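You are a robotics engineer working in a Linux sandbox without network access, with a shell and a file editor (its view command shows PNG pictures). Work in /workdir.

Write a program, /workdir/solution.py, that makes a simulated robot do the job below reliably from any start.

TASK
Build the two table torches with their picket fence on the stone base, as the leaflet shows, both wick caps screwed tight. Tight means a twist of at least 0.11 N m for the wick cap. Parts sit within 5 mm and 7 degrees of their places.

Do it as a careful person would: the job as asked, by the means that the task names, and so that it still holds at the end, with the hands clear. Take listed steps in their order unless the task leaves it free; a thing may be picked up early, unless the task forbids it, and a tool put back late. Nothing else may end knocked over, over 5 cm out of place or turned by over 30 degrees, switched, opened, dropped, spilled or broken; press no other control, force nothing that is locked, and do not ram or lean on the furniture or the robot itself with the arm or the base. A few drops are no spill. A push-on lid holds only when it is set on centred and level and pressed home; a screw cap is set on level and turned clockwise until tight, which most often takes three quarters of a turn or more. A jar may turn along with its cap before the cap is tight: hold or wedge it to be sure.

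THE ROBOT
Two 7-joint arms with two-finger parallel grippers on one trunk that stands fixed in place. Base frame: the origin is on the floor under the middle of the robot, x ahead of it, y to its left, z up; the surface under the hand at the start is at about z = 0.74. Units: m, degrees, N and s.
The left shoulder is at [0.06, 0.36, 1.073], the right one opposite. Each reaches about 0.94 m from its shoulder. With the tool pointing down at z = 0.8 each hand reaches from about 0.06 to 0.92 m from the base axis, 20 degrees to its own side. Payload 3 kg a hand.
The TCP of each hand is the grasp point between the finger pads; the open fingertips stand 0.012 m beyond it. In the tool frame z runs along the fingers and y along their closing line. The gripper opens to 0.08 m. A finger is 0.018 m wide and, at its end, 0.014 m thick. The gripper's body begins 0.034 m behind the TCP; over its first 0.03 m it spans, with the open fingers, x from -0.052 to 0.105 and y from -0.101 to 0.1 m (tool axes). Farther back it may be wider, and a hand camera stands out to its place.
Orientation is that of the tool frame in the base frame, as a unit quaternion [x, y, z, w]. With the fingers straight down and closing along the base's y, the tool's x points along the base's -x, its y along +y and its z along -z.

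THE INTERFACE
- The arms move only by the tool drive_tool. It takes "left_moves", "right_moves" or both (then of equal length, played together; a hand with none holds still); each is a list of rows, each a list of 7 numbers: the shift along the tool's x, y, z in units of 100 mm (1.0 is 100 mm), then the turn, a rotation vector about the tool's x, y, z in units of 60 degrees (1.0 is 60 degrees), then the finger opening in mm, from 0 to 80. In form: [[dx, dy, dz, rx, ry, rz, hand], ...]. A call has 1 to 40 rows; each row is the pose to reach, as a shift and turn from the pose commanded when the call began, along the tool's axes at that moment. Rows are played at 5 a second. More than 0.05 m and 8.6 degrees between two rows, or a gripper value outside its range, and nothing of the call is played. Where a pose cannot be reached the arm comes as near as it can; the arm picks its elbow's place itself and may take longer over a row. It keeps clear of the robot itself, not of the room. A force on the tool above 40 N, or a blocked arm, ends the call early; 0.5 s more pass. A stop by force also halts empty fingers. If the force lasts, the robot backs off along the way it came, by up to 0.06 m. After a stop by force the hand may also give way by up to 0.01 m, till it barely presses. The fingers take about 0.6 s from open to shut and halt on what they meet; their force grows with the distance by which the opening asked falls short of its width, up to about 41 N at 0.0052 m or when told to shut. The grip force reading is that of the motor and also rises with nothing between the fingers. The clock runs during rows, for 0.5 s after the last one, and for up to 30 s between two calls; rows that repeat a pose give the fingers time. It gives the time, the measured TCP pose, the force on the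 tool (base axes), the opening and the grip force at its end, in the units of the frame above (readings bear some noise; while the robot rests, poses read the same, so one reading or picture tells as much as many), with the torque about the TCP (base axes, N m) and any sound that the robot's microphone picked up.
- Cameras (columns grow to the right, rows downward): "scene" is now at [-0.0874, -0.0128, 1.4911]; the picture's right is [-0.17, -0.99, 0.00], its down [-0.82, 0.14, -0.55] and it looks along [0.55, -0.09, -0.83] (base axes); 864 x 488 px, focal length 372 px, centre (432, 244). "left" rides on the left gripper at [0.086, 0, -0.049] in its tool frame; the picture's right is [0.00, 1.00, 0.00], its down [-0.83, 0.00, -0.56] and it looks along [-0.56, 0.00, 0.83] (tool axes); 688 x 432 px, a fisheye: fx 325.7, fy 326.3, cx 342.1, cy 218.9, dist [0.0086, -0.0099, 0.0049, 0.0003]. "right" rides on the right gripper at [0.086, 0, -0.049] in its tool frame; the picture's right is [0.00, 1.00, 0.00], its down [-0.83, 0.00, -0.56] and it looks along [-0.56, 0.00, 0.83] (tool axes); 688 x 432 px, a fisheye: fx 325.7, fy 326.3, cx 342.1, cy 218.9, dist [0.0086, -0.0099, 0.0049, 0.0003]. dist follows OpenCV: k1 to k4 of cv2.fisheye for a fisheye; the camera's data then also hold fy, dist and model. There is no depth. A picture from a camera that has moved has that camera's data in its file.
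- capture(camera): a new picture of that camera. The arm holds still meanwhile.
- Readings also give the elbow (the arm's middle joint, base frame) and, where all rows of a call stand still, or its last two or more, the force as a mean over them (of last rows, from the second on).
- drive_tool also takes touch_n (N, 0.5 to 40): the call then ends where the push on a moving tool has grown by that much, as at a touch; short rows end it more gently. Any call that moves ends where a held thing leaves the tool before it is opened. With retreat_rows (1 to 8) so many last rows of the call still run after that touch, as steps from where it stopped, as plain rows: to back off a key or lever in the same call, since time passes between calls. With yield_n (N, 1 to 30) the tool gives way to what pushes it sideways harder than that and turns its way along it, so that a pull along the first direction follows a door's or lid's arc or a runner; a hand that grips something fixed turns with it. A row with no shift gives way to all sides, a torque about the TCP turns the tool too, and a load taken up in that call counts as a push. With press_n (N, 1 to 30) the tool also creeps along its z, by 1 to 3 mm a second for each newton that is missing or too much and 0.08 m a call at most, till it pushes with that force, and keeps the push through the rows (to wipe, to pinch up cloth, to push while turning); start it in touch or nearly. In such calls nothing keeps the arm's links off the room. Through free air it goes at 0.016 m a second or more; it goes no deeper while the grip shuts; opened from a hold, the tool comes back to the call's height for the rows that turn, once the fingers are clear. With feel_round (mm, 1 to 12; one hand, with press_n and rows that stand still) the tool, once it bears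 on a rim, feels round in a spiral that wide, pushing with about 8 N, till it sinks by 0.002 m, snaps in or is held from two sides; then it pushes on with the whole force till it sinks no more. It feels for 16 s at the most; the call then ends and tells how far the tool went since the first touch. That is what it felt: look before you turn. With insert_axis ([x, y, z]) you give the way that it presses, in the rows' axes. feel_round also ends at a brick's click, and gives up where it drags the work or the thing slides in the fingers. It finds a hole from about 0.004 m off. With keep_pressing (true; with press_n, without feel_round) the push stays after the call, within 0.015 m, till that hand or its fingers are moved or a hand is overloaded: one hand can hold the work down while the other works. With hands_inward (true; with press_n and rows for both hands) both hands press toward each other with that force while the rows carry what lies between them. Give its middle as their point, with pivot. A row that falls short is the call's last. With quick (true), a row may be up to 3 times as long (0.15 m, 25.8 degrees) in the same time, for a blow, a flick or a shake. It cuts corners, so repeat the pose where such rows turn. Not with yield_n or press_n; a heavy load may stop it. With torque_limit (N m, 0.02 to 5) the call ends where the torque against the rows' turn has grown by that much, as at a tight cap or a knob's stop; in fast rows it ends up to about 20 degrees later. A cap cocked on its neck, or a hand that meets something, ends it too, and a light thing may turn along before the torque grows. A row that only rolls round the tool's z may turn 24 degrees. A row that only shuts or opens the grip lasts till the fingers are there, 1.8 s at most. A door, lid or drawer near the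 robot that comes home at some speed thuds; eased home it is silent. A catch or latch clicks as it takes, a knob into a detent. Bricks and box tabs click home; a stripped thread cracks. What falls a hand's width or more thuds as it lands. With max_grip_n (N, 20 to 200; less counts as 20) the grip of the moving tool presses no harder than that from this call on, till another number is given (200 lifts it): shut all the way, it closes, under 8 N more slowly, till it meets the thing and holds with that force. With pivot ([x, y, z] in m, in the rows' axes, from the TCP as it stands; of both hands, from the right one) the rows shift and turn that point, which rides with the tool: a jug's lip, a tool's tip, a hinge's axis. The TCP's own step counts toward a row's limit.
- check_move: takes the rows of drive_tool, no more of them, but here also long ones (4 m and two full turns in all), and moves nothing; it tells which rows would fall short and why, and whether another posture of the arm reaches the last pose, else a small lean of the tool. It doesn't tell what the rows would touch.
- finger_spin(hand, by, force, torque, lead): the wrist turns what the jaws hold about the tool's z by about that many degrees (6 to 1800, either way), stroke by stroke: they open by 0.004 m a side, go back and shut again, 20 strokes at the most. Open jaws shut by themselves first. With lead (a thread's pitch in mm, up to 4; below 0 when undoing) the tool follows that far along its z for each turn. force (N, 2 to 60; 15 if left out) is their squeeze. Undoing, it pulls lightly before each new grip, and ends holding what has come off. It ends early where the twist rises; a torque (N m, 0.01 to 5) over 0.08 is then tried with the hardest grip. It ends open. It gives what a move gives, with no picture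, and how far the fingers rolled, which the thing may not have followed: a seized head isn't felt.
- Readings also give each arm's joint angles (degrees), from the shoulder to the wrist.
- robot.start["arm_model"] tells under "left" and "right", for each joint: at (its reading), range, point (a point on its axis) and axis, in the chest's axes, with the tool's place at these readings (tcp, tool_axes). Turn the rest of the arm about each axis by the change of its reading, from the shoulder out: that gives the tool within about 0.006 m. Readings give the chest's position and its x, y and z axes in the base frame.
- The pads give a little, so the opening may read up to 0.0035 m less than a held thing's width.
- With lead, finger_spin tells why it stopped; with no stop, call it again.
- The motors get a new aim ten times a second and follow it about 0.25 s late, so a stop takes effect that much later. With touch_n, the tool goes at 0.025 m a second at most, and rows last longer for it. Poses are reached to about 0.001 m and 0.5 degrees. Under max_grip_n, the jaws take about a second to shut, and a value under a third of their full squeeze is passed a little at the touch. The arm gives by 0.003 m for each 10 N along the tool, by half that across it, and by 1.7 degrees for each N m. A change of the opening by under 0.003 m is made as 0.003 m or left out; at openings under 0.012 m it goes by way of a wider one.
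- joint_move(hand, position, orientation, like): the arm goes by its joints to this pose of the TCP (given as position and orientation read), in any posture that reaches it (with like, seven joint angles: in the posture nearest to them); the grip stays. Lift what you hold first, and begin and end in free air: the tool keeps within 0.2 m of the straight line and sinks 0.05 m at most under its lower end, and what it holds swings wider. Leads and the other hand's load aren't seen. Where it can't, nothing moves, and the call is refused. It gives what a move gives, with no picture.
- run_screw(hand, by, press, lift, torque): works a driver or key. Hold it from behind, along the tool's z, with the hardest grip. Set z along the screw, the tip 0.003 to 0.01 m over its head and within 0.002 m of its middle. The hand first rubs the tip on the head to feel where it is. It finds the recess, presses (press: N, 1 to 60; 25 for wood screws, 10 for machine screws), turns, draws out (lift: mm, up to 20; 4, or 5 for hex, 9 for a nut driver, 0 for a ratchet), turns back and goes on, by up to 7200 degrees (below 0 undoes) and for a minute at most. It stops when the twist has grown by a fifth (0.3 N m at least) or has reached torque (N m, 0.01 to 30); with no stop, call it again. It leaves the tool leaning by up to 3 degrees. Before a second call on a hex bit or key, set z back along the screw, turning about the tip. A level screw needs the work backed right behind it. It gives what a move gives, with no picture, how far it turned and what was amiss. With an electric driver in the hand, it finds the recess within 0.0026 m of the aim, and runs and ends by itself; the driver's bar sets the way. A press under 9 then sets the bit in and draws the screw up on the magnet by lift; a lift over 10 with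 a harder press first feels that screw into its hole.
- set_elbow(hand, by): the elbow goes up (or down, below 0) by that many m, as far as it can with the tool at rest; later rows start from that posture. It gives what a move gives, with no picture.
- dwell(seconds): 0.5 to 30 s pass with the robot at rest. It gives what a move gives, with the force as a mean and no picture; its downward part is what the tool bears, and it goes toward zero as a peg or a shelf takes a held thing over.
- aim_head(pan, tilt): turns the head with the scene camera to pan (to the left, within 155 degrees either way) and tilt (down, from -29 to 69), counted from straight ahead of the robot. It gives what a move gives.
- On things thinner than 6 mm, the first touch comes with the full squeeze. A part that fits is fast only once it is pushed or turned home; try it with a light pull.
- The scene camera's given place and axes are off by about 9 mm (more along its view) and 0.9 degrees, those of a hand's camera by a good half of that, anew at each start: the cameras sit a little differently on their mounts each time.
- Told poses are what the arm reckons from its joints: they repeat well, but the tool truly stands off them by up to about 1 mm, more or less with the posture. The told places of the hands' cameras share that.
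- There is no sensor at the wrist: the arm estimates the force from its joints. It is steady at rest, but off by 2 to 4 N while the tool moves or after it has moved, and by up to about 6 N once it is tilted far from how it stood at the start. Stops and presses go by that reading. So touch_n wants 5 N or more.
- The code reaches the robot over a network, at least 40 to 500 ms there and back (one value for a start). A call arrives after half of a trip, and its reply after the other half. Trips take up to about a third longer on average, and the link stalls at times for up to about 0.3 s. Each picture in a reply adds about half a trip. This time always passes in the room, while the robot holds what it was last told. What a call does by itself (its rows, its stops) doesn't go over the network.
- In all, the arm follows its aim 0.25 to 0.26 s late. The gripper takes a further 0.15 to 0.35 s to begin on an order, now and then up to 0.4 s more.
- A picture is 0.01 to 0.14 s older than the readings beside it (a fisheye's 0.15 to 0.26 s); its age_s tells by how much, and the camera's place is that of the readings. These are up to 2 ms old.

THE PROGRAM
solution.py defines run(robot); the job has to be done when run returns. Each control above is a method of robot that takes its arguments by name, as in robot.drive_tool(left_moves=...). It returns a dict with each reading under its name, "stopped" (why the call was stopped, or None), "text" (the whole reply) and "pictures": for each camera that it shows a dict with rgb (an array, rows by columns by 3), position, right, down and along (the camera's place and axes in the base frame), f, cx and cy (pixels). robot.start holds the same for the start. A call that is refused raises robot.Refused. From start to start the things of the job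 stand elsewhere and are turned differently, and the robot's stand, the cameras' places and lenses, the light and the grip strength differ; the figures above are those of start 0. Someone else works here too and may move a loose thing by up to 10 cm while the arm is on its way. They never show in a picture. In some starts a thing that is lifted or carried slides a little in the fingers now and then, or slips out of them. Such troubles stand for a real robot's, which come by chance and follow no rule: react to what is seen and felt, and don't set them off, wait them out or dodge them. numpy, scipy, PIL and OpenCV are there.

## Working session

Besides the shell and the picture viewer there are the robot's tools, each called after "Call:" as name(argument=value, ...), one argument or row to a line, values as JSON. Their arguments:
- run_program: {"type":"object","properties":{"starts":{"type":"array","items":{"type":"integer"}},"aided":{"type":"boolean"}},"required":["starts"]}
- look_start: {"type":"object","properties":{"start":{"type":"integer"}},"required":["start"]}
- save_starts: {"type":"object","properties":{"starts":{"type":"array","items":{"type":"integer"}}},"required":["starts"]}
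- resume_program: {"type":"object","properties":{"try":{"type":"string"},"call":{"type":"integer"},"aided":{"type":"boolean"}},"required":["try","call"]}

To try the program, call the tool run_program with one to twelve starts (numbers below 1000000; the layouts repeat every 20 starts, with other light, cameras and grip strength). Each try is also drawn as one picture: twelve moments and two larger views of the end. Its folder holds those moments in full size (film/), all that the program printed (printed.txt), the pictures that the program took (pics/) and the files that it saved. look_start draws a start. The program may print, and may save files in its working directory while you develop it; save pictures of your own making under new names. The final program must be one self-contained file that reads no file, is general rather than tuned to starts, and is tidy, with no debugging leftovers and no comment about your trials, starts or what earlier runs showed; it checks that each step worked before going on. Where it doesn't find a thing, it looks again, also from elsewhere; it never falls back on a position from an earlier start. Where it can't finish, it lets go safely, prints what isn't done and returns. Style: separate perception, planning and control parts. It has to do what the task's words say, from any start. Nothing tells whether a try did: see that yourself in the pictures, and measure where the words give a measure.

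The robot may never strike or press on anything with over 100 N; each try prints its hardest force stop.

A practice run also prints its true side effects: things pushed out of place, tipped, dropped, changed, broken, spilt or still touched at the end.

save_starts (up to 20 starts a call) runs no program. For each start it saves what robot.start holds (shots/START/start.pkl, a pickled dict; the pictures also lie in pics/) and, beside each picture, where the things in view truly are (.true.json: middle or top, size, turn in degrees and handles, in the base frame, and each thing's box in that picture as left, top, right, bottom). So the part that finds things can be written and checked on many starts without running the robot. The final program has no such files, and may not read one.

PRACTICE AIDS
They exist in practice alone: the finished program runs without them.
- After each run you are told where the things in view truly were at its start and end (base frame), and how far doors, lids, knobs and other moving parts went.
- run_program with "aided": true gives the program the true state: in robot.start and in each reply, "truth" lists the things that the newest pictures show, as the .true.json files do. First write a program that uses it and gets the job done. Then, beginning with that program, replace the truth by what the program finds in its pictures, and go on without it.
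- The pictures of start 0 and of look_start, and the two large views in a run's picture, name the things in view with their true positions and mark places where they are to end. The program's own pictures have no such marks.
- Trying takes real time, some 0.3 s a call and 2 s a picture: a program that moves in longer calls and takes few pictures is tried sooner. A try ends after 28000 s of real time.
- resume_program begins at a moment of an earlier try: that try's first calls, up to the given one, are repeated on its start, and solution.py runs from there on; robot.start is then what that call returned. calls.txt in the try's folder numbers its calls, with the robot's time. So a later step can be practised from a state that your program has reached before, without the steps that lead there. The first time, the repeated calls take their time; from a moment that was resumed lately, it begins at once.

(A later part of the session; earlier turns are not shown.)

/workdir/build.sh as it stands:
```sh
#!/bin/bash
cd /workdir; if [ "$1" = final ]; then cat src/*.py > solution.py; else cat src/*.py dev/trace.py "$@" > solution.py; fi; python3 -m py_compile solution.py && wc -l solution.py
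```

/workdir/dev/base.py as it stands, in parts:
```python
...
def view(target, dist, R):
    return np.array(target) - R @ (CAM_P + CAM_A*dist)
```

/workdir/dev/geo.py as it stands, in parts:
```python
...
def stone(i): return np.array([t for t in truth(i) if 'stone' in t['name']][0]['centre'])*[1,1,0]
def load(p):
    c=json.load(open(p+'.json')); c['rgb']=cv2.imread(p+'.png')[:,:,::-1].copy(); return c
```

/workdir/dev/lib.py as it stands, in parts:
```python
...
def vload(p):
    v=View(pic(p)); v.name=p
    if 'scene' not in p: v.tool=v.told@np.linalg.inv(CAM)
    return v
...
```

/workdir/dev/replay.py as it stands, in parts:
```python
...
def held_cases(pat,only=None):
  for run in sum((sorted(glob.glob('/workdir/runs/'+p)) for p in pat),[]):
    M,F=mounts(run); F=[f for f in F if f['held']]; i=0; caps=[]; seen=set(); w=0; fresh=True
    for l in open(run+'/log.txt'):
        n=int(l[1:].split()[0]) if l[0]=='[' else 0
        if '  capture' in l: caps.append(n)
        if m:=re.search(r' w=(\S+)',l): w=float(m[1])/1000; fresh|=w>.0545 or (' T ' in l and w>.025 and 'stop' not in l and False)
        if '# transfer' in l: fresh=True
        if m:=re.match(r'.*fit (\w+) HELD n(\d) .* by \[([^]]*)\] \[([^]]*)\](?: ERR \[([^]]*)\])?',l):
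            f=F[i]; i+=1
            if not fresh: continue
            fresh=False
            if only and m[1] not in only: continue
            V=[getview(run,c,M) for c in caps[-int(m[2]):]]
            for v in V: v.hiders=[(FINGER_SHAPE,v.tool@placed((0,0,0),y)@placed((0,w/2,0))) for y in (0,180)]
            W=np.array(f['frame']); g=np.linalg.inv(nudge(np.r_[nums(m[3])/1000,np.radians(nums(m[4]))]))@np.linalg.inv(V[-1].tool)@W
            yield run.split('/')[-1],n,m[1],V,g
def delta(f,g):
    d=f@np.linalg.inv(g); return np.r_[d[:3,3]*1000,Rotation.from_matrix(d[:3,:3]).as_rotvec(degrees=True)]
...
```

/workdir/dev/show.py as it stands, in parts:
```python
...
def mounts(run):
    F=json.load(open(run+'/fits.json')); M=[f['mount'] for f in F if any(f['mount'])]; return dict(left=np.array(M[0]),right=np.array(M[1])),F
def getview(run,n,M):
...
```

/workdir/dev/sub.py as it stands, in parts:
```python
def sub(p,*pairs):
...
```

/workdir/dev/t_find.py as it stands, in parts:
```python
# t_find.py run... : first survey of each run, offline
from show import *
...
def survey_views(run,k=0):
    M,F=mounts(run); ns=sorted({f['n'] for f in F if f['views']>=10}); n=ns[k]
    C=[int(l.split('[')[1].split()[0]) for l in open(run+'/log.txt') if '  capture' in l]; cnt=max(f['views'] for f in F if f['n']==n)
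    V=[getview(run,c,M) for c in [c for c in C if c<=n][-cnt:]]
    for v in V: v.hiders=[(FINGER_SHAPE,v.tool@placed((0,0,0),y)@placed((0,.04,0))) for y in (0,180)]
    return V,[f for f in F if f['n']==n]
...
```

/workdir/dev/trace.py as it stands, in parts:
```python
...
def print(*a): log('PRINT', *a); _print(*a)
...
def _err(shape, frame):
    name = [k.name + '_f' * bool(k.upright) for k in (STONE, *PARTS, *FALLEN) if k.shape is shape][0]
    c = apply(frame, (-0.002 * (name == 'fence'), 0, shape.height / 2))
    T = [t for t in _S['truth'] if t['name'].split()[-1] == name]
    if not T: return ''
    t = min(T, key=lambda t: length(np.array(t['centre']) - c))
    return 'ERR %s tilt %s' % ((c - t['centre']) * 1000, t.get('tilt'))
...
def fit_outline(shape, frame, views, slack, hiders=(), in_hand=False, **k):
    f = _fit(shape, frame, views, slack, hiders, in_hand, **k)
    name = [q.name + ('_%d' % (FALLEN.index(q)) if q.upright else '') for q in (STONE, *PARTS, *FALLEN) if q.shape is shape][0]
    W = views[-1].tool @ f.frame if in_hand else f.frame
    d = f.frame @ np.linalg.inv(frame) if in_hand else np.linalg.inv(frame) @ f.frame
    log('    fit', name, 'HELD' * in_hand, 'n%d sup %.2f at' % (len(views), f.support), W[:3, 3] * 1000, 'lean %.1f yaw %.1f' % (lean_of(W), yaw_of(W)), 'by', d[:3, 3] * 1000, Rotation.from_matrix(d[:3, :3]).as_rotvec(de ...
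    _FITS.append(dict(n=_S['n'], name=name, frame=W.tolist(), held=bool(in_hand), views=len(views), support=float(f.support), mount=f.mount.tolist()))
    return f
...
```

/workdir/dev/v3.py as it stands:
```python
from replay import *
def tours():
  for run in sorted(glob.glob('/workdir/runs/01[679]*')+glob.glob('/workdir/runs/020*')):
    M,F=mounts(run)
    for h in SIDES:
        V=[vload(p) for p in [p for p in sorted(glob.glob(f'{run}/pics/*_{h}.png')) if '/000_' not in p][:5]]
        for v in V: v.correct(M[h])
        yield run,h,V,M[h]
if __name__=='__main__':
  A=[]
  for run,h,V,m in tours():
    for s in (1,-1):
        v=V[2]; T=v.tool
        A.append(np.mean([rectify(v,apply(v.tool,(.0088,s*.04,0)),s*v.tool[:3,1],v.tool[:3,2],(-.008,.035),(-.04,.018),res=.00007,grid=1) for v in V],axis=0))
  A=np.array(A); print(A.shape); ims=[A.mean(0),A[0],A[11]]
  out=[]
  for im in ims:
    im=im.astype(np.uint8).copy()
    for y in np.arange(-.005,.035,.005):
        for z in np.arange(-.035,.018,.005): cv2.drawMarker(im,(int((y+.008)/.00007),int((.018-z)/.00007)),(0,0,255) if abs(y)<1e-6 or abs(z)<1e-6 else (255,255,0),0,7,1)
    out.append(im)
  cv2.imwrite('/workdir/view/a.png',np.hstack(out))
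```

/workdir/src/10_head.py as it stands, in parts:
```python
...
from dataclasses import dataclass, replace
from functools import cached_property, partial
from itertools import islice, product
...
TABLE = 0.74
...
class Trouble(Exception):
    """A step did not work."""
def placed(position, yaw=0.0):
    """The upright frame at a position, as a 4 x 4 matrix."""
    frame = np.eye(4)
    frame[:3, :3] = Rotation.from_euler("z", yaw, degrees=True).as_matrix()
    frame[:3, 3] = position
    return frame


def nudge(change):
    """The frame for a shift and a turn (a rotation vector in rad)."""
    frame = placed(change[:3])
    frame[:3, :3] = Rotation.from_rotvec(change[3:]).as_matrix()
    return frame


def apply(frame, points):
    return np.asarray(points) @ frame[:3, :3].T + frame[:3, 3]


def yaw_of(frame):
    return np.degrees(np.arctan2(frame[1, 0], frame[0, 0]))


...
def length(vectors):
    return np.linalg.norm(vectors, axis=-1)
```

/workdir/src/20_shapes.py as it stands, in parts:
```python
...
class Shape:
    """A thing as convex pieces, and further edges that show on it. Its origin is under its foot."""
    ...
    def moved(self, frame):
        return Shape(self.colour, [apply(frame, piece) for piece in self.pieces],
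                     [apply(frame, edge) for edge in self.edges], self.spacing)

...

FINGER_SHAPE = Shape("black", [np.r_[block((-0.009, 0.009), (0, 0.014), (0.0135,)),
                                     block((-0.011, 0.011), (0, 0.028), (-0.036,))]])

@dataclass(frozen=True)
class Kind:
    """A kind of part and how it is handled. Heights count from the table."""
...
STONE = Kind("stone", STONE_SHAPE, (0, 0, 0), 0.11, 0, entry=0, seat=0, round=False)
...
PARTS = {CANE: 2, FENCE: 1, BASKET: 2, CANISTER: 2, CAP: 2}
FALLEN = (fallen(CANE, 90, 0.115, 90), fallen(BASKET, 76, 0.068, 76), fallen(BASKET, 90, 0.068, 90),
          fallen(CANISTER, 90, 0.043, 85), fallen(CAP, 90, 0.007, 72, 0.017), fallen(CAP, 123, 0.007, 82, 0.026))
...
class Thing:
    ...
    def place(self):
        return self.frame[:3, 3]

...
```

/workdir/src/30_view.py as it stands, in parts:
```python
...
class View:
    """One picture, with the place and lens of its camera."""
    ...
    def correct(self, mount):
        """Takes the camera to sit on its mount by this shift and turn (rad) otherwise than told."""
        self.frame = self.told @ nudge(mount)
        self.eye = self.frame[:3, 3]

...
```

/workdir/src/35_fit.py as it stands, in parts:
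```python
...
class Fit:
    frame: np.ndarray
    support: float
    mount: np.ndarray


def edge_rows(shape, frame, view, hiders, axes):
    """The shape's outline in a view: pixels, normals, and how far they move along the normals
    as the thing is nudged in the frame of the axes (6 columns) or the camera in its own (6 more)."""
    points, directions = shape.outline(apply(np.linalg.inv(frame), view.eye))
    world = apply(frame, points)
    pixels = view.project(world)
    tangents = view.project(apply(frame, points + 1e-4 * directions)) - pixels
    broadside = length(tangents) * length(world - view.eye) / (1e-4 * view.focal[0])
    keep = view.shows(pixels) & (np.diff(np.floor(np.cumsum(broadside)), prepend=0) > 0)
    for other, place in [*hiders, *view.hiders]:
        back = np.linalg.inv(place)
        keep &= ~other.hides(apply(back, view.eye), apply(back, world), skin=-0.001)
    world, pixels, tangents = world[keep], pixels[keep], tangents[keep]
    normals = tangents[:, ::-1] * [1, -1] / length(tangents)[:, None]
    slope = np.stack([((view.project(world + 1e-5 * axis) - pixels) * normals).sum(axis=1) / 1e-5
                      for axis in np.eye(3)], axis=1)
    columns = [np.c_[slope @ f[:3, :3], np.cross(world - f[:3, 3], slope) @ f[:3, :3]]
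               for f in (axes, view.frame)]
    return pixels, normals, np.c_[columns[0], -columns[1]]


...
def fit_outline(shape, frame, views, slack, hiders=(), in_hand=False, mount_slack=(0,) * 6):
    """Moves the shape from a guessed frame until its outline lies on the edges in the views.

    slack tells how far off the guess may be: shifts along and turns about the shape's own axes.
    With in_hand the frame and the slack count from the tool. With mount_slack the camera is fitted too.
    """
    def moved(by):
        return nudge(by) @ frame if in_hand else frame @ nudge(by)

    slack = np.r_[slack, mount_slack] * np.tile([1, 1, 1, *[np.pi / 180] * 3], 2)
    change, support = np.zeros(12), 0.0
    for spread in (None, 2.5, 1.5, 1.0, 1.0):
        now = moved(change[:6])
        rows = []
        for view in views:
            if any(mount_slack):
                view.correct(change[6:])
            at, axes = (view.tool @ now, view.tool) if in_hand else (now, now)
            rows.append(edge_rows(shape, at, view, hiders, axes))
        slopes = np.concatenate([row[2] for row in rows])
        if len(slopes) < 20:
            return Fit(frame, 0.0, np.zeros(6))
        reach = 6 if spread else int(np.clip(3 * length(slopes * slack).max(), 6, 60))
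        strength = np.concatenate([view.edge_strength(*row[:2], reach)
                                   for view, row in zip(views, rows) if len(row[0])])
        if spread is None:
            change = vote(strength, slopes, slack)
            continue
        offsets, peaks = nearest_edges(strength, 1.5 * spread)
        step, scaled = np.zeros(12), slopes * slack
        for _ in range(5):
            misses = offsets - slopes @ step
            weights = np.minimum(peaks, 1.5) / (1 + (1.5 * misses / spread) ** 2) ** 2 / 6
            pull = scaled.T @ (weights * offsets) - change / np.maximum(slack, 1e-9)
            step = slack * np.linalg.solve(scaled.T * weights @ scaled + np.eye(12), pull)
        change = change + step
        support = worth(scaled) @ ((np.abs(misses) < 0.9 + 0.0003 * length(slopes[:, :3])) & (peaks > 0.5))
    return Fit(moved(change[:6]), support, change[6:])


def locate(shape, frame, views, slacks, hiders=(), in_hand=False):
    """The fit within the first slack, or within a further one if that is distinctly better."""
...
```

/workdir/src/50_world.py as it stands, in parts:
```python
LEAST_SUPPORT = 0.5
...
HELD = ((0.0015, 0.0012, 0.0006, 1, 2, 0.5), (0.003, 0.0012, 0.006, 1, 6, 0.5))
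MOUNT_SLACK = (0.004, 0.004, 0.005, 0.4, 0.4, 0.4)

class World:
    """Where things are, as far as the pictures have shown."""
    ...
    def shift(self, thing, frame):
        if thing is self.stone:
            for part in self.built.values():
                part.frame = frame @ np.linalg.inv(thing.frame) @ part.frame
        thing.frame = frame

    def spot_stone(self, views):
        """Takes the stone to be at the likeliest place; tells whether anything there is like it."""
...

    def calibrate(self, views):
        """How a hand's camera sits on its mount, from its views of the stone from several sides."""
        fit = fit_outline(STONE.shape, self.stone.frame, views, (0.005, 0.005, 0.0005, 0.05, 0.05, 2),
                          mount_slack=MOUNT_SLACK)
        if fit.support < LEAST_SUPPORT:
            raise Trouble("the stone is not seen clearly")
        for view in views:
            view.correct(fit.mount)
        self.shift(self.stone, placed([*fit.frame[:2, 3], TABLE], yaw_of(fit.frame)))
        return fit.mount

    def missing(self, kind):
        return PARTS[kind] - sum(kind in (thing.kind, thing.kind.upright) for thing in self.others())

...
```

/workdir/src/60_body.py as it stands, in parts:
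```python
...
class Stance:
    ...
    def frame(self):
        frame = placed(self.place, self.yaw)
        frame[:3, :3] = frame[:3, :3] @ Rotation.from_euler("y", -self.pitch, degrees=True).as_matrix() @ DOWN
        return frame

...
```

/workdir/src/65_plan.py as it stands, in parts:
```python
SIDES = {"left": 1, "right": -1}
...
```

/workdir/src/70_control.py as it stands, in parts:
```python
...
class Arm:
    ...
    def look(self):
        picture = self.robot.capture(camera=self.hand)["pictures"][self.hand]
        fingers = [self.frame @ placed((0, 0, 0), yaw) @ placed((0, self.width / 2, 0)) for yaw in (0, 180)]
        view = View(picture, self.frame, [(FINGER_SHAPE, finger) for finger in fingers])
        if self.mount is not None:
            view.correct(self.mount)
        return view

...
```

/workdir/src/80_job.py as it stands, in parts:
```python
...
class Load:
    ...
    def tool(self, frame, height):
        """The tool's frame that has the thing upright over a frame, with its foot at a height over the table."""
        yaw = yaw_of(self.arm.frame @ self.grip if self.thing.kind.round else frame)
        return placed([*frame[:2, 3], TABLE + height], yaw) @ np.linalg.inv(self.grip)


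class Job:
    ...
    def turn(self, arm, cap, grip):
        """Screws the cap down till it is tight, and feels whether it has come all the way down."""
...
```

View /workdir/view/a.png

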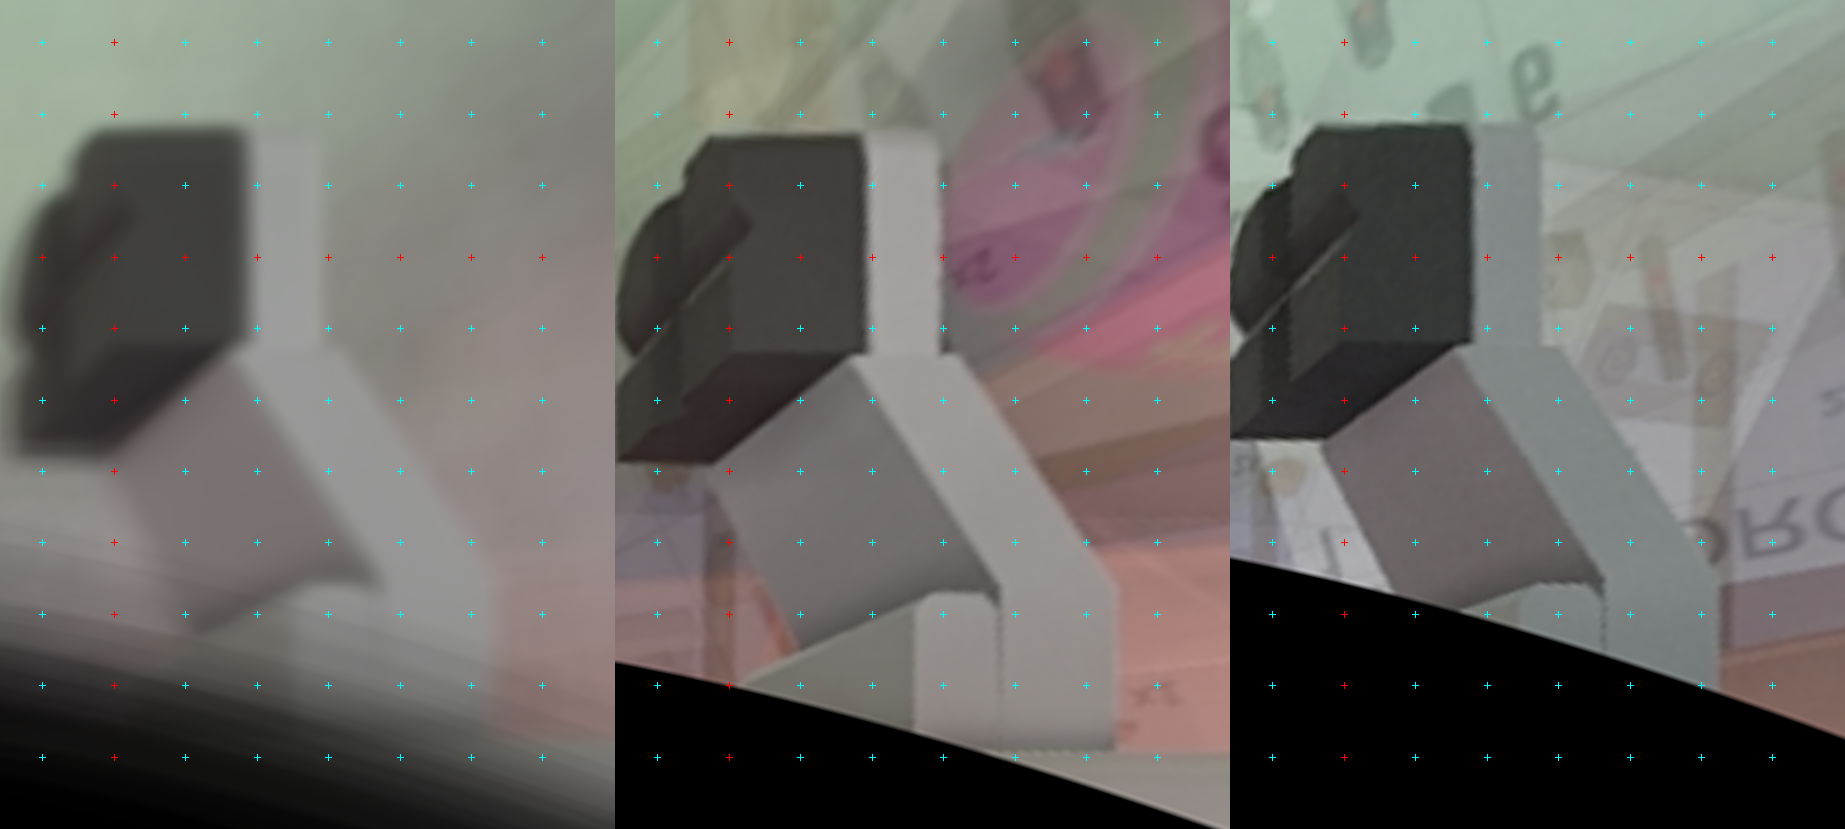

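```bash
cd /workdir/dev; cat > v4.py <<'E'
from v3 import *
np.set_printoptions(precision=1)
def prism(x,pts): return np.array([(s*x,y,z) for s in (-1,1) for y,z in pts])
def fingers(w):
    P=[prism(.0088,[(.0005,.0087),(.0093,.0089),(.0093,-.0063),(.0005,-.0063)]),prism(.0088,[(.0093,.0089),(.0143,.0089),(.0143,-.0063),(.0093,-.0063)]),
       prism(.009,[(.0083,-.0066),(.0158,-.0066),(.0263,-.0225),(.0186,-.0225)])]
    return Shape('black',[apply(placed((0,0,0),y)@placed((0,w/2,0)),p) for y in (0,180) for p in P],spacing=.001)
S=fingers(.08); D=[]; ims=[]
for run,h,V,m in tours():
    f=fit_outline(S,np.eye(4),V[1:4],(.003,.003,.003,0,0,0),in_hand=True); D.append(f.frame[:3,3]*1000)
    print(run[-12:],h,'%.2f'%f.support,D[-1],m[:3]*1000,np.degrees(m[3:]).round(2).tolist())
    if len(ims)<2: 
        v=V[2]; s=2.6; im=cv2.resize(v.rgb[:,:,::-1],None,fx=s,fy=s,interpolation=cv2.INTER_CUBIC); im=(255*(im/255.)**.6).astype(np.uint8)
        for x,y in (edge_rows(S,v.tool@f.frame,v,(),v.tool)[0]+.5)*s-.5: cv2.circle(im,(int(x*16),int(y*16)),14,(255,0,255),-1,cv2.LINE_AA,4)
        ims.append(im[int(270*s):,int(60*s):int(630*s)])
print(np.mean(D,0),np.std(D,0)); cv2.imwrite('/workdir/view/a.png',np.vstack(ims))
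E
python3 v4.py
```

```text
/016_start10 left 0.73 [-0.   0.2 -0.2] [-5.  -0.5 -1.1] [-1.04, -0.06, -0.58]
/016_start10 right 0.71 [-0.7  0.1  1.4] [-4.3 -3.1 -7. ] [-0.01, 0.44, 0.18]
/016_start18 left 0.71 [-0.4  1.   0.2] [ 0.7  3.  -3.2] [0.34, -0.43, 0.19]
/016_start18 right 0.71 [-0.5  0.9  0.6] [-0.3  3.6 -1.6] [-0.57, -0.02, 0.14]
s/016_start3 left 0.74 [0.4 0.8 0.4] [1.1 2.5 2.3] [0.05, 0.2, -0.17]
s/016_start3 right 0.81 [-0.3  0.4  0.6] [ 2.7 -2.3  5.9] [-0.08, -0.34, 0.03]
s/017_start0 left 0.72 [ 0.2 -0.1  0. ] [-0.9  2.4 -9.5] [-0.01, 0.34, -0.14]
s/017_start0 right 0.70 [-0.7  1.2  0.1] [ 1.7 -0.8 -6.5] [0.5, -0.06, 0.04]
/017_start10 left 0.73 [-0.2  0.1 -0.2] [-5.2 -0.3 -1.1] [-1.01, -0.04, -0.63]
/017_start10 right 0.74 [-1.1  0.6  1.3] [-3.5 -2.6 -6.9] [0.02, 0.28, 0.18]
/017_start18 left 0.73 [-0.4  0.4  0.2] [-0.1  2.8 -3.4] [0.32, -0.33, 0.27]
/017_start18 right 0.72 [-0.8  0.5  0.4] [-0.6  3.9 -1.7] [-0.52, 0.01, 0.25]
s/017_start3 left 0.75 [0.2 0.4 0. ] [0.7 2.8 2. ] [0.07, 0.22, -0.03]
s/017_start3 right 0.80 [-0.2  0.4  0.9] [ 3.  -2.7  6. ] [-0.11, -0.39, 0.09]
s/017_start4 left 0.75 [-1.   0.   0.8] [-3.9 -4.1 -5.2] [0.44, 0.44, 0.16]
s/017_start4 right 0.72 [-0.4  1.2  0.6] [-0.8  0.3  3.8] [-0.1, 0.31, -0.59]
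s/017_start5 left 0.74 [-0.5 -0.4  0.8] [ 1.  -1.2 -0.4] [0.03, -0.67, 0.15]
s/017_start5 right 0.68 [-0.2 -0.2  1.3] [  0.    3.  -12.2] [-0.06, -0.12, -0.21]
/019_start10 left 0.74 [-0.1  0.3 -0.3] [-4.9 -0.4 -1.2] [-1.04, -0.06, -0.59]
/019_start10 right 0.72 [-1.2  0.   1.4] [-4.3 -2.6 -6.8] [0.01, 0.39, 0.19]
/019_start27 left 0.76 [-1.2  0.1  0.2] [-2.7 -2.8  0.5] [0.08, -0.16, 0.23]
/019_start27 right 0.72 [-0.4  0.4  0.7] [-5.7 -1.2 -6.1] [-0.26, 0.28, 0.54]
s/019_start3 left 0.74 [0.3 0.6 0.2] [0.9 2.6 2.1] [0.06, 0.19, -0.06]
s/019_start3 right 0.81 [-0.5  0.8  0.6] [ 3.4 -2.2  5.9] [-0.06, -0.43, 0.04]
s/019_start4 left 0.72 [-0.8 -1.   0.4] [-5.2 -3.7 -5.6] [0.51, 0.61, 0.27]
s/019_start4 right 0.72 [-0.5  0.9  0.7] [-1.1  0.3  4. ] [-0.1, 0.33, -0.56]
020_start100 left 0.76 [-0.4  0.1  0.3] [-0.  -0.4  0.9] [-0.4, 0.15, 0.48]
020_start100 right 0.76 [-0.3  0.6  0.7] [ 1.4  1.5 -0.2] [0.38, -0.25, -0.12]
020_start101 left 0.76 [-0.2  0.2  0.7] [ 3.9 -0.2  6.3] [-0.32, 0.31, 0.14]
020_start101 right 0.76 [-1.1  0.4  0.7] [5.2 3.1 5.4] [0.01, 0.15, -0.52]
020_start104 left 0.80 [-0.2  0.3  1. ] [-0.1 -4.9  2.2] [0.27, -0.2, 0.09]
020_start104 right 0.83 [-0.1  0.7  0.2] [ 1.3 -3.2  6.8] [0.52, 0.13, 0.04]
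020_start105 left 0.75 [-0.8  0.2  0.4] [ 2.4  1.3 -1.5] [-0.36, 0.13, -0.57]
020_start105 right 0.74 [-0.4 -0.5  1.3] [-1.2  1.  -5.6] [-0.69, 0.48, -0.52]
020_start109 left 0.77 [-1.   0.7  0.5] [-2.4  0.1  0.9] [0.25, 0.2, -0.28]
020_start109 right 0.77 [-0.1  0.7  0.3] [-5.8  2.6  4.4] [0.14, 0.07, 0.08]
020_start112 left 0.73 [0.1 0.4 0.5] [ 3.   2.3 -4.5] [0.01, -0.38, -0.58]
020_start112 right 0.71 [-2.1  0.8  0. ] [ 2.8  8.8 -2.4] [-0.26, 0.19, 0.05]
020_start117 left 0.69 [-0.  -0.1  1. ] [ -6.    3.9 -11.8] [0.37, -0.57, 0.47]
020_start117 right 0.73 [-1.4 -0.2  1.2] [6.5 3.3 3.7] [0.01, 0.25, -0.02]
020_start118 left 0.73 [-0.4 -0.5  0.9] [-1.8  5.3 -5.5] [0.08, 0.12, -0.29]
020_start118 right 0.81 [-0.4  0.7  1. ] [-3.4 -0.1  9.5] [0.48, -0.23, 0.34]
[-0.5  0.3  0.6] [0.5 0.5 0.4]
```

View /workdir/view/a.png

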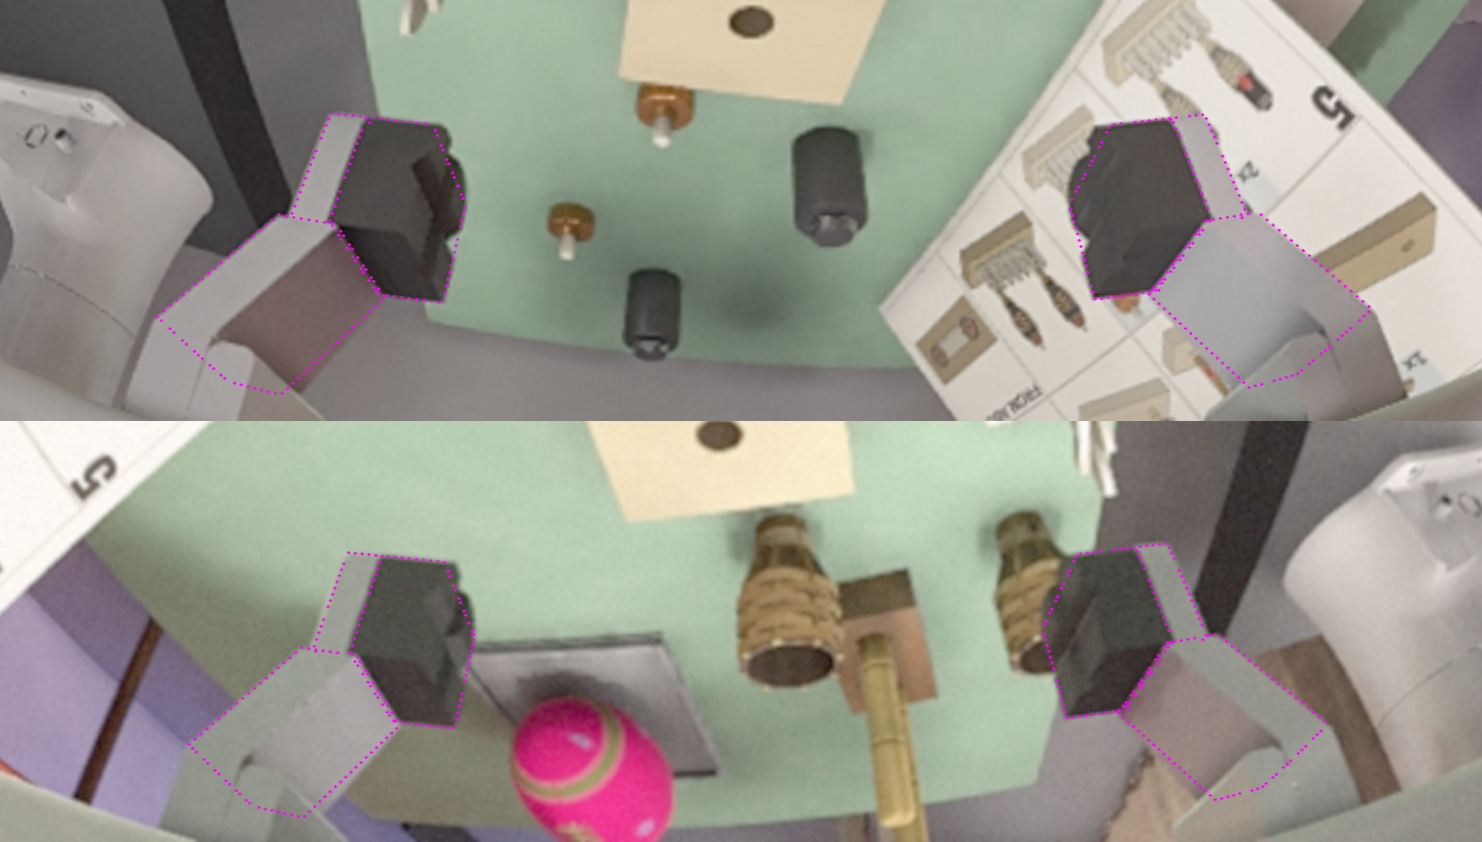

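```bash
cd /workdir/dev; cat > v5.py <<'E'
from replay import *
np.set_printoptions(precision=1)
def prism(x,pts): return np.array([(s*x,y,z) for s in (-1,1) for y,z in pts])
def fingers(w,ys=(0,180)):
    P=[prism(.0088,[(.0005,.0087),(.0093,.0089),(.0093,-.0063),(.0005,-.0063)]),prism(.0088,[(.0093,.0089),(.0143,.0089),(.0143,-.0063),(.0093,-.0063)]),
       prism(.009,[(.0083,-.0066),(.0158,-.0066),(.0263,-.0225),(.0186,-.0225)])]
    return Shape('black',[apply(placed((0,0,0),y)@placed((0,w/2,0)),p) for y in ys for p in P],spacing=.001)
ims=[]
for run,n,name,V,g in held_cases(['017*','020*'],['fence']):
    f=locate(SH[name],g,V,HELD[:1],in_hand=True); w=2*length(V[0].hiders[0][1][:3,3]-V[0].tool[:3,3])
    for v in V: v.hiders=[]
    q=[fit_outline(fingers(w,[y]),np.eye(4),V,(.001,.003,.001,0,0,0),in_hand=True) for y in (0,180)]
    print(run,n,'w %.1f'%(w*1000),'%.2f'%f.support,delta(f.frame,g),*['%.2f %s'%(k.support,k.frame[:3,3]*1000) for k in q])
    if run in ('017_start4','017_start5','020_start112'):
        v=V[-1]; s=2.4; im=cv2.resize(v.rgb[:,:,::-1],None,fx=s,fy=s,interpolation=cv2.INTER_CUBIC); im=(255*(im/255.)**.6).astype(np.uint8)
        for S,G,c in ((fingers(w),np.eye(4),(0,255,255)),(SH[name],g,(255,0,255))):
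          for x,y in (edge_rows(S,v.tool@G,v,(),v.tool)[0]+.5)*s-.5: cv2.circle(im,(int(x*16),int(y*16)),14,c,-1,cv2.LINE_AA,4)
        ims.append(im[:,int(230*s):int(460*s)][::-1,::-1])
cv2.imwrite('/workdir/view/a.png',np.hstack(ims))
E
python3 v5.py
```

```text
017_start10 76 w 3.6 0.85 [-1.  -0.2 -0.2 -0.6  0.6 -0.1] 0.66 [-0.2 -0.1 -0.2] 0.77 [-0.2  0.2 -0.3]
017_start18 79 w 3.6 0.78 [ 0.3 -1.6  0.2  0.7  0.2 -0.1] 0.63 [-0.   0.4 -0.3] 0.64 [-0.2  0.9 -0.2]
017_start18 124 w 3.6 0.89 [ 0.  -1.5 -0.1  0.6  0.1  0.4] 0.64 [-0.1  0.4 -0.3] 0.68 [-0.2  0.8 -0.2]
017_start18 169 w 3.6 0.88 [ 0.8 -1.4 -0.   1.1 -0.   0.3] 0.62 [-0.1  0.4 -0.2] 0.68 [-0.2  0.8 -0.2]
017_start3 78 w 3.5 0.93 [ 0.2  0.4 -0.2 -0.8 -0.1 -0.1] 0.70 [ 0.2  0.1 -0. ] 0.79 [0.2 0.3 0. ]
017_start4 144 w 3.6 0.45 [-0.7 -0.9  0.3 -2.1  0.7 -0.1] 0.79 [-0.1  1.   0.3] 0.84 [-0.1  1.6  0.1]
017_start5 78 w 3.5 0.93 [ 0.2  1.9 -0.1  0.6  0.1 -0. ] 0.65 [ 0.5 -0.2  0.4] 0.68 [ 0.3 -0.   0.7]
020_start100 77 w 3.6 0.96 [-0.1 -0.3 -0.1  0.7  0.1 -0.1] 0.70 [-0.3 -0.   0.2] 0.71 [-0.1  0.1  0.2]
020_start101 78 w 3.7 0.76 [-0.1 -0.3 -0.8  0.   0.9 -0.2] 0.83 [ 0.2 -0.2  0.4] 0.70 [0.1 0.3 0.6]
020_start104 93 w 3.5 0.94 [ 2.6 -0.4 -0.2  0.8  0.2  0.3] 0.88 [0.1 0.4 0.1] 0.85 [0.1 0.5 0.1]
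020_start105 78 w 3.4 0.91 [ 0.2  0.5 -0.3  0.7 -0.1  0. ] 0.67 [ 0.5 -0.5  0.3] 0.69 [ 0.3 -0.1  0.7]
020_start112 78 w 3.7 0.74 [-3.5 -0.2 -0.8 -0.2  0.7  0. ] 0.68 [-1.   0.2 -1.1] 0.60 [-1.2  0.8 -0.9]
020_start117 108 w 3.6 0.74 [-2.8 -1.2 -0.2 -0.5  0.5  0.1] 0.76 [-0.  -0.4 -0. ] 0.61 [-0.1  0.6  0.2]
020_start118 108 w 3.7 0.82 [-0.7  1.6 -0.2  1.   0.5 -0.1] 0.75 [0.2 0.4 0.6] 0.87 [0.1 0.9 0.6]
020_start118 190 w 3.7 0.87 [-0.1  1.4 -0.3  1.1  0.4 -0.2] 0.70 [0.  0.5 0.7] 0.88 [0.1 0.9 0.6]
020_start118 272 w 3.7 0.91 [-0.1  1.5 -0.2  0.8  0.2  0.3] 0.70 [0.1 0.4 0.7] 0.85 [0.1 0.9 0.6]
```

View /workdir/view/a.png

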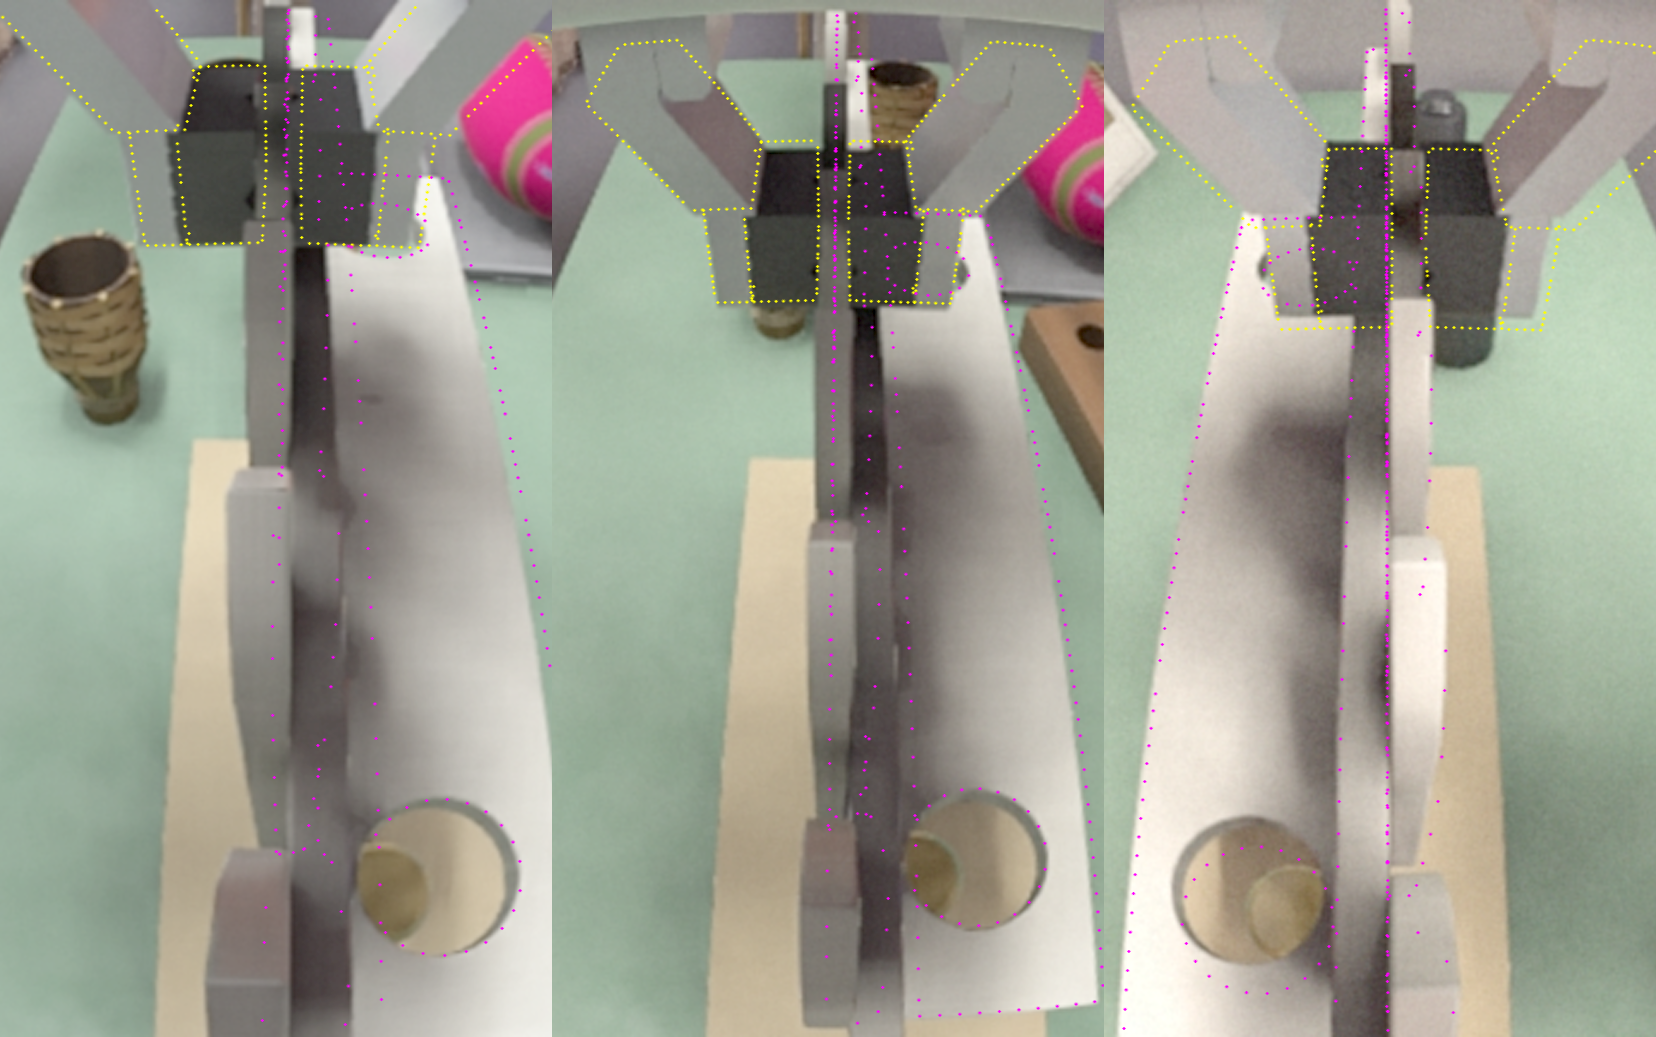

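```bash
cd /workdir/dev; python3 - <<'E'
from sub import sub
sub('src/20_shapes.py',(('FINGER_SHAPE = Shape','@dataclass(frozen=True)\nclass Kind'),'''# A finger's pad, tip, shank and root as seen along the tool's x: y from its inner face, and z.
FINGER = (((0.0002, 0.0089), (0.009, 0.0089), (0.009, -0.0063), (0.0002, -0.0063)),
          ((0.009, 0.0089), (0.014, 0.0089), (0.014, -0.0063), (0.009, -0.0063)),
          ((0.008, -0.0066), (0.0155, -0.0066), (0.026, -0.0225), (0.0183, -0.0225)),
          ((0.013, -0.0235), (0.026, -0.0235), (0.026, -0.036), (0.013, -0.036)))


@cache
def fingers_shape(opening):
    """Both fingers, in the tool's frame."""
    return Shape("black", [np.array([(x, side * (opening / 2 + y), z) for x in (-0.0088, 0.0088) for y, z in piece])
                           for side in (-1, 1) for piece in FINGER])


'''))
sub('src/10_head.py',('import cached_property','import cache, cached_property'))
sub('src/70_control.py',(('        fingers = [self.frame @','        if self.mount is not None'),'''        view = View(picture, self.frame, [(fingers_shape(round(self.width, 3)), self.frame)])
'''))
sub('src/30_view.py',('        self.frame = self.told @ nudge(mount)\n','        self.mount, self.frame = mount, self.told @ nudge(mount)\n'))
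sub('src/35_fit.py',
('''    support: float
    mount: np.ndarray
''','''    support: float
'''),
('''    for other, place in [*hiders, *view.hiders]:
''','''    for other, place in [*hiders, *(hider for hider in view.hiders if hider[0] is not shape)]:
'''),
('With mount_slack the camera is fitted too.','''With mount_slack the views' camera
    is fitted too, and left corrected.'''),
('change, support = np.zeros(12), 0.0','change, support, mount = np.zeros(12), 0.0, views[0].mount'),
('view.correct(change[6:])','view.correct(mount + change[6:])'),
('return Fit(frame, 0.0, np.zeros(6))','return Fit(frame, 0.0)'),
('return Fit(moved(change[:6]), support, change[6:])','return Fit(moved(change[:6]), support)'))
sub('src/50_world.py',('MOUNT_SLACK = (0.004, 0.004, 0.005, 0.4, 0.4, 0.4)','''MOUNT_SHIFT, MOUNT_TURN = (0.004, 0.004, 0.005, 0, 0, 0), (0.0003, 0.0003, 0.0003, 0.4, 0.4, 0.4)'''),
(('    def calibrate(self','    def missing'),'''    def calibrate(self, views):
        """How a hand's camera sits on its mount: the fingers show its shift, and the stone its turn."""
        fingers, _ = views[0].hiders[0]
        for _ in range(2):
            near = fit_outline(fingers, np.eye(4), views, (0,) * 6, in_hand=True, mount_slack=MOUNT_SHIFT)
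            far = fit_outline(STONE.shape, self.stone.frame, views, (0.005, 0.005, 0.001, 0.05, 0.05, 2),
                              mount_slack=MOUNT_TURN)
            self.shift(self.stone, placed([*far.frame[:2, 3], TABLE], yaw_of(far.frame)))
        if min(near.support, far.support) < LEAST_SUPPORT:
            raise Trouble("the stone and the fingers are not seen clearly")
        return views[0].mount

'''))
s=open('trace.py').read()
s=s.replace("name = [q.name + ('_%d' % (FALLEN.index(q)) if q.upright else '') for q in (STONE, *PARTS, *FALLEN) if q.shape is shape][0]","name = ([q.name + ('_%d' % (FALLEN.index(q)) if q.upright else '') for q in (STONE, *PARTS, *FALLEN) if q.shape is shape] + ['fingers'])[0]; f.mount = views[0].mount if k else np.zeros(6)")
s=s.replace("if k.shape is shape][0]","if k.shape is shape]; name = (name + ['fingers'])[0]")
open('trace.py','w').write(s)
s=open('show.py').read()
s=s.replace("M=[f['mount'] for f in F if any(f['mount'])]; return dict(left=np.array(M[0]),right=np.array(M[1])),F","M=[f['mount'] for f in F if any(f['mount'])]; k=4 if len(M)>=8 else 1\n    if os.path.exists(run+'/mount.json'): M,k=json.load(open(run+'/mount.json')),1\n    return dict(left=np.array(M[k-1]),right=np.array(M[2*k-1])),F")
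open('show.py','w').write(s)
for p in ('replay.py','t_find.py'):
    s=open(p).read()
    s=s.replace("[(FINGER_SHAPE,v.tool@placed((0,0,0),y)@placed((0,w/2,0))) for y in (0,180)]","[(fingers_shape(round(w,3)),v.tool)]").replace("[(FINGER_SHAPE,v.tool@placed((0,0,0),y)@placed((0,.04,0))) for y in (0,180)]","[(fingers_shape(.08),v.tool)]")
    open(p,'w').write(s)
E
cat > t_cal.py <<'E'
from replay import *
import lib
np.set_printoptions(precision=1)
for run in sum((sorted(glob.glob('/workdir/runs/'+p)) for p in sys.argv[1:]),[]):
    F=json.load(open(run+'/fits.json')); old=[np.array(f['mount']) for f in F if any(f['mount'])]; out=[]; S=[]
    T={h:[vload(p) for p in [p for p in sorted(glob.glob(f'{run}/pics/*_{h}.png')) if '/000_' not in p][:5]] for h in SIDES}
    w=World(); w.middle=np.array(F[0]['frame'])[:2,3]; sup=[]; _f=fit_outline
    def spy(*a,**k):
        f=_f(*a,**k); sup.append('%.2f'%f.support); return f
    for h,m in zip(SIDES,old):
        for v in T[h]: v.hiders=[(fingers_shape(.08),v.tool)]
        w.spot_stone(T['left']+T['right']); lib.fit_outline=spy; n=w.calibrate(T[h]); lib.fit_outline=_f; out.append(n.tolist()); S.append(w.stone.place[:2]*1000)
        print(run[-12:],h[0],(n-m)[:3]*1000,np.degrees(n-m)[3:].round(2).tolist(),S[-1],*sup[-4:])
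    json.dump(out,open(run+'/mount.json','w'))
E
python3 t_cal.py '020*' '017*' '019_start3' '019_start27'
```

```text
020_start100 l [-0.1  0.2 -0. ] [0.02, 0.02, 0.01] [449.7 -20.2] 0.69 0.97 0.83 0.98
020_start100 r [-0.5  0.5 -0.2] [0.05, 0.07, 0.02] [451.  -21.7] 0.81 0.97 0.81 0.97
020_start101 l [-0.1  0.6 -0.2] [0.08, 0.03, -0.01] [450.1  29.4] 0.76 0.97 0.79 0.97
020_start101 r [-0.2 -0.1 -0.5] [-0.06, 0.05, -0.04] [451.1  31.6] 0.75 0.94 0.80 0.91
020_start104 l [-0.3  0.6 -0.4] [0.06, 0.05, 0.01] [600.4  29.8] 0.81 0.95 0.81 0.95
020_start104 r [-0.5  0.2  0.2] [0.03, 0.07, 0.02] [601.   28.7] 0.81 0.97 0.82 0.97
020_start105 l [-0.  -0.  -0.2] [-0.01, 0.01, 0.01] [449.4 -20.9] 0.76 0.97 0.80 0.97
020_start105 r [ 0.5  0.9 -0.7] [0.07, -0.07, -0.04] [449.8 -22. ] 0.66 0.97 0.76 0.97
020_start109 l [-0.4 -0.1 -0.3] [-0.02, 0.06, 0.02] [500.2  30.1] 0.82 0.99 0.82 0.99
020_start109 r [-0.6  0.5  0.1] [0.05, 0.1, 0.03] [498.5  29.7] 0.80 0.99 0.82 0.99
020_start112 l [-0.3  0.7  0. ] [0.1, 0.05, -0.02] [499.8  30. ] 0.63 0.95 0.78 0.95
020_start112 r [-0.7 -1.3 -0.4] [-0.21, 0.14, -0.03] [498.8  28. ] 0.68 0.96 0.70 0.94
020_start117 l [-0.   1.6 -0.7] [0.18, 0.01, 0.0] [500.3  30.1] 0.44 0.87 0.69 0.99
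020_start117 r [ 0.2  0.  -1.1] [-0.08, -0.01, -0.08] [499.1  29.1] 0.80 0.97 0.80 0.97
020_start118 l [ 0.5  0.6 -0.4] [0.05, -0.06, 0.0] [750.8 -21. ] 0.70 0.98 0.75 0.98
020_start118 r [-0.7  0.5 -0.4] [0.03, 0.08, 0.01] [749.1 -19.3] 0.77 0.96 0.81 0.97
s/017_start0 l [0.2 0.5 0.5] [0.1, -0.01, -0.05] [449.8 -20. ] 0.73 0.97 0.74 0.97
s/017_start0 r [-1.1 -0.1  0.2] [0.0, 0.17, 0.05] [450.7 -19.7] 0.76 0.94 0.78 0.95
/017_start10 l [0.1 0.1 0.4] [0.05, -0.0, -0.04] [498.8  30.3] 0.71 0.95 0.80 0.96
/017_start10 r [-0.6  0.2 -1. ] [-0.05, 0.1, -0.03] [501.2  29.3] 0.77 0.98 0.78 0.98
/017_start18 l [-0.4  0.1  0. ] [0.03, 0.06, -0.01] [750.4 -20.3] 0.75 0.99 0.77 0.99
/017_start18 r [-0.5  0.  -0.2] [-0.02, 0.07, -0.01] [751.6 -21.3] 0.74 0.99 0.74 0.99
s/017_start3 l [-0.2  0.5  0.4] [0.11, 0.05, -0.05] [499.3 -20. ] 0.80 0.95 0.81 0.95
s/017_start3 r [-0.4  0.6 -0.5] [0.03, 0.06, -0.02] [498.7 -21.2] 0.78 0.92 0.79 0.92
s/017_start4 l [ 0.1  0.  -0.4] [-0.03, -0.02, 0.03] [599.   28.9] 0.79 0.91 0.81 0.93
s/017_start4 r [-0.9  0.3 -0.2] [0.02, 0.15, 0.01] [597.4  30.3] 0.76 0.96 0.76 0.93
s/017_start5 l [ 0.2  0.4 -0.3] [0.04, -0.02, 0.01] [450.5 -20.9] 0.75 0.98 0.80 0.98
s/017_start5 r [ 0.9  1.7 -1.1] [0.18, -0.14, -0.04] [448.  -18.9] 0.41 0.74 0.63 0.96
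s/019_start3 l [-0.4  0.7  0.3] [0.14, 0.08, -0.04] [499.4 -20.1] 0.80 0.95 0.81 0.95
s/019_start3 r [-0.8  0.2 -0.3] [-0.01, 0.12, -0.02] [498.6 -21.2] 0.79 0.92 0.80 0.92
/019_start27 l [-0.1 -0.5 -0.1] [-0.06, 0.01, 0.02] [549.9 -20.6] 0.80 0.95 0.80 0.95
/019_start27 r [ 0.5  1.2 -0.9] [0.1, -0.08, -0.01] [552.2 -20.9] 0.48 0.72 0.74 0.94
```

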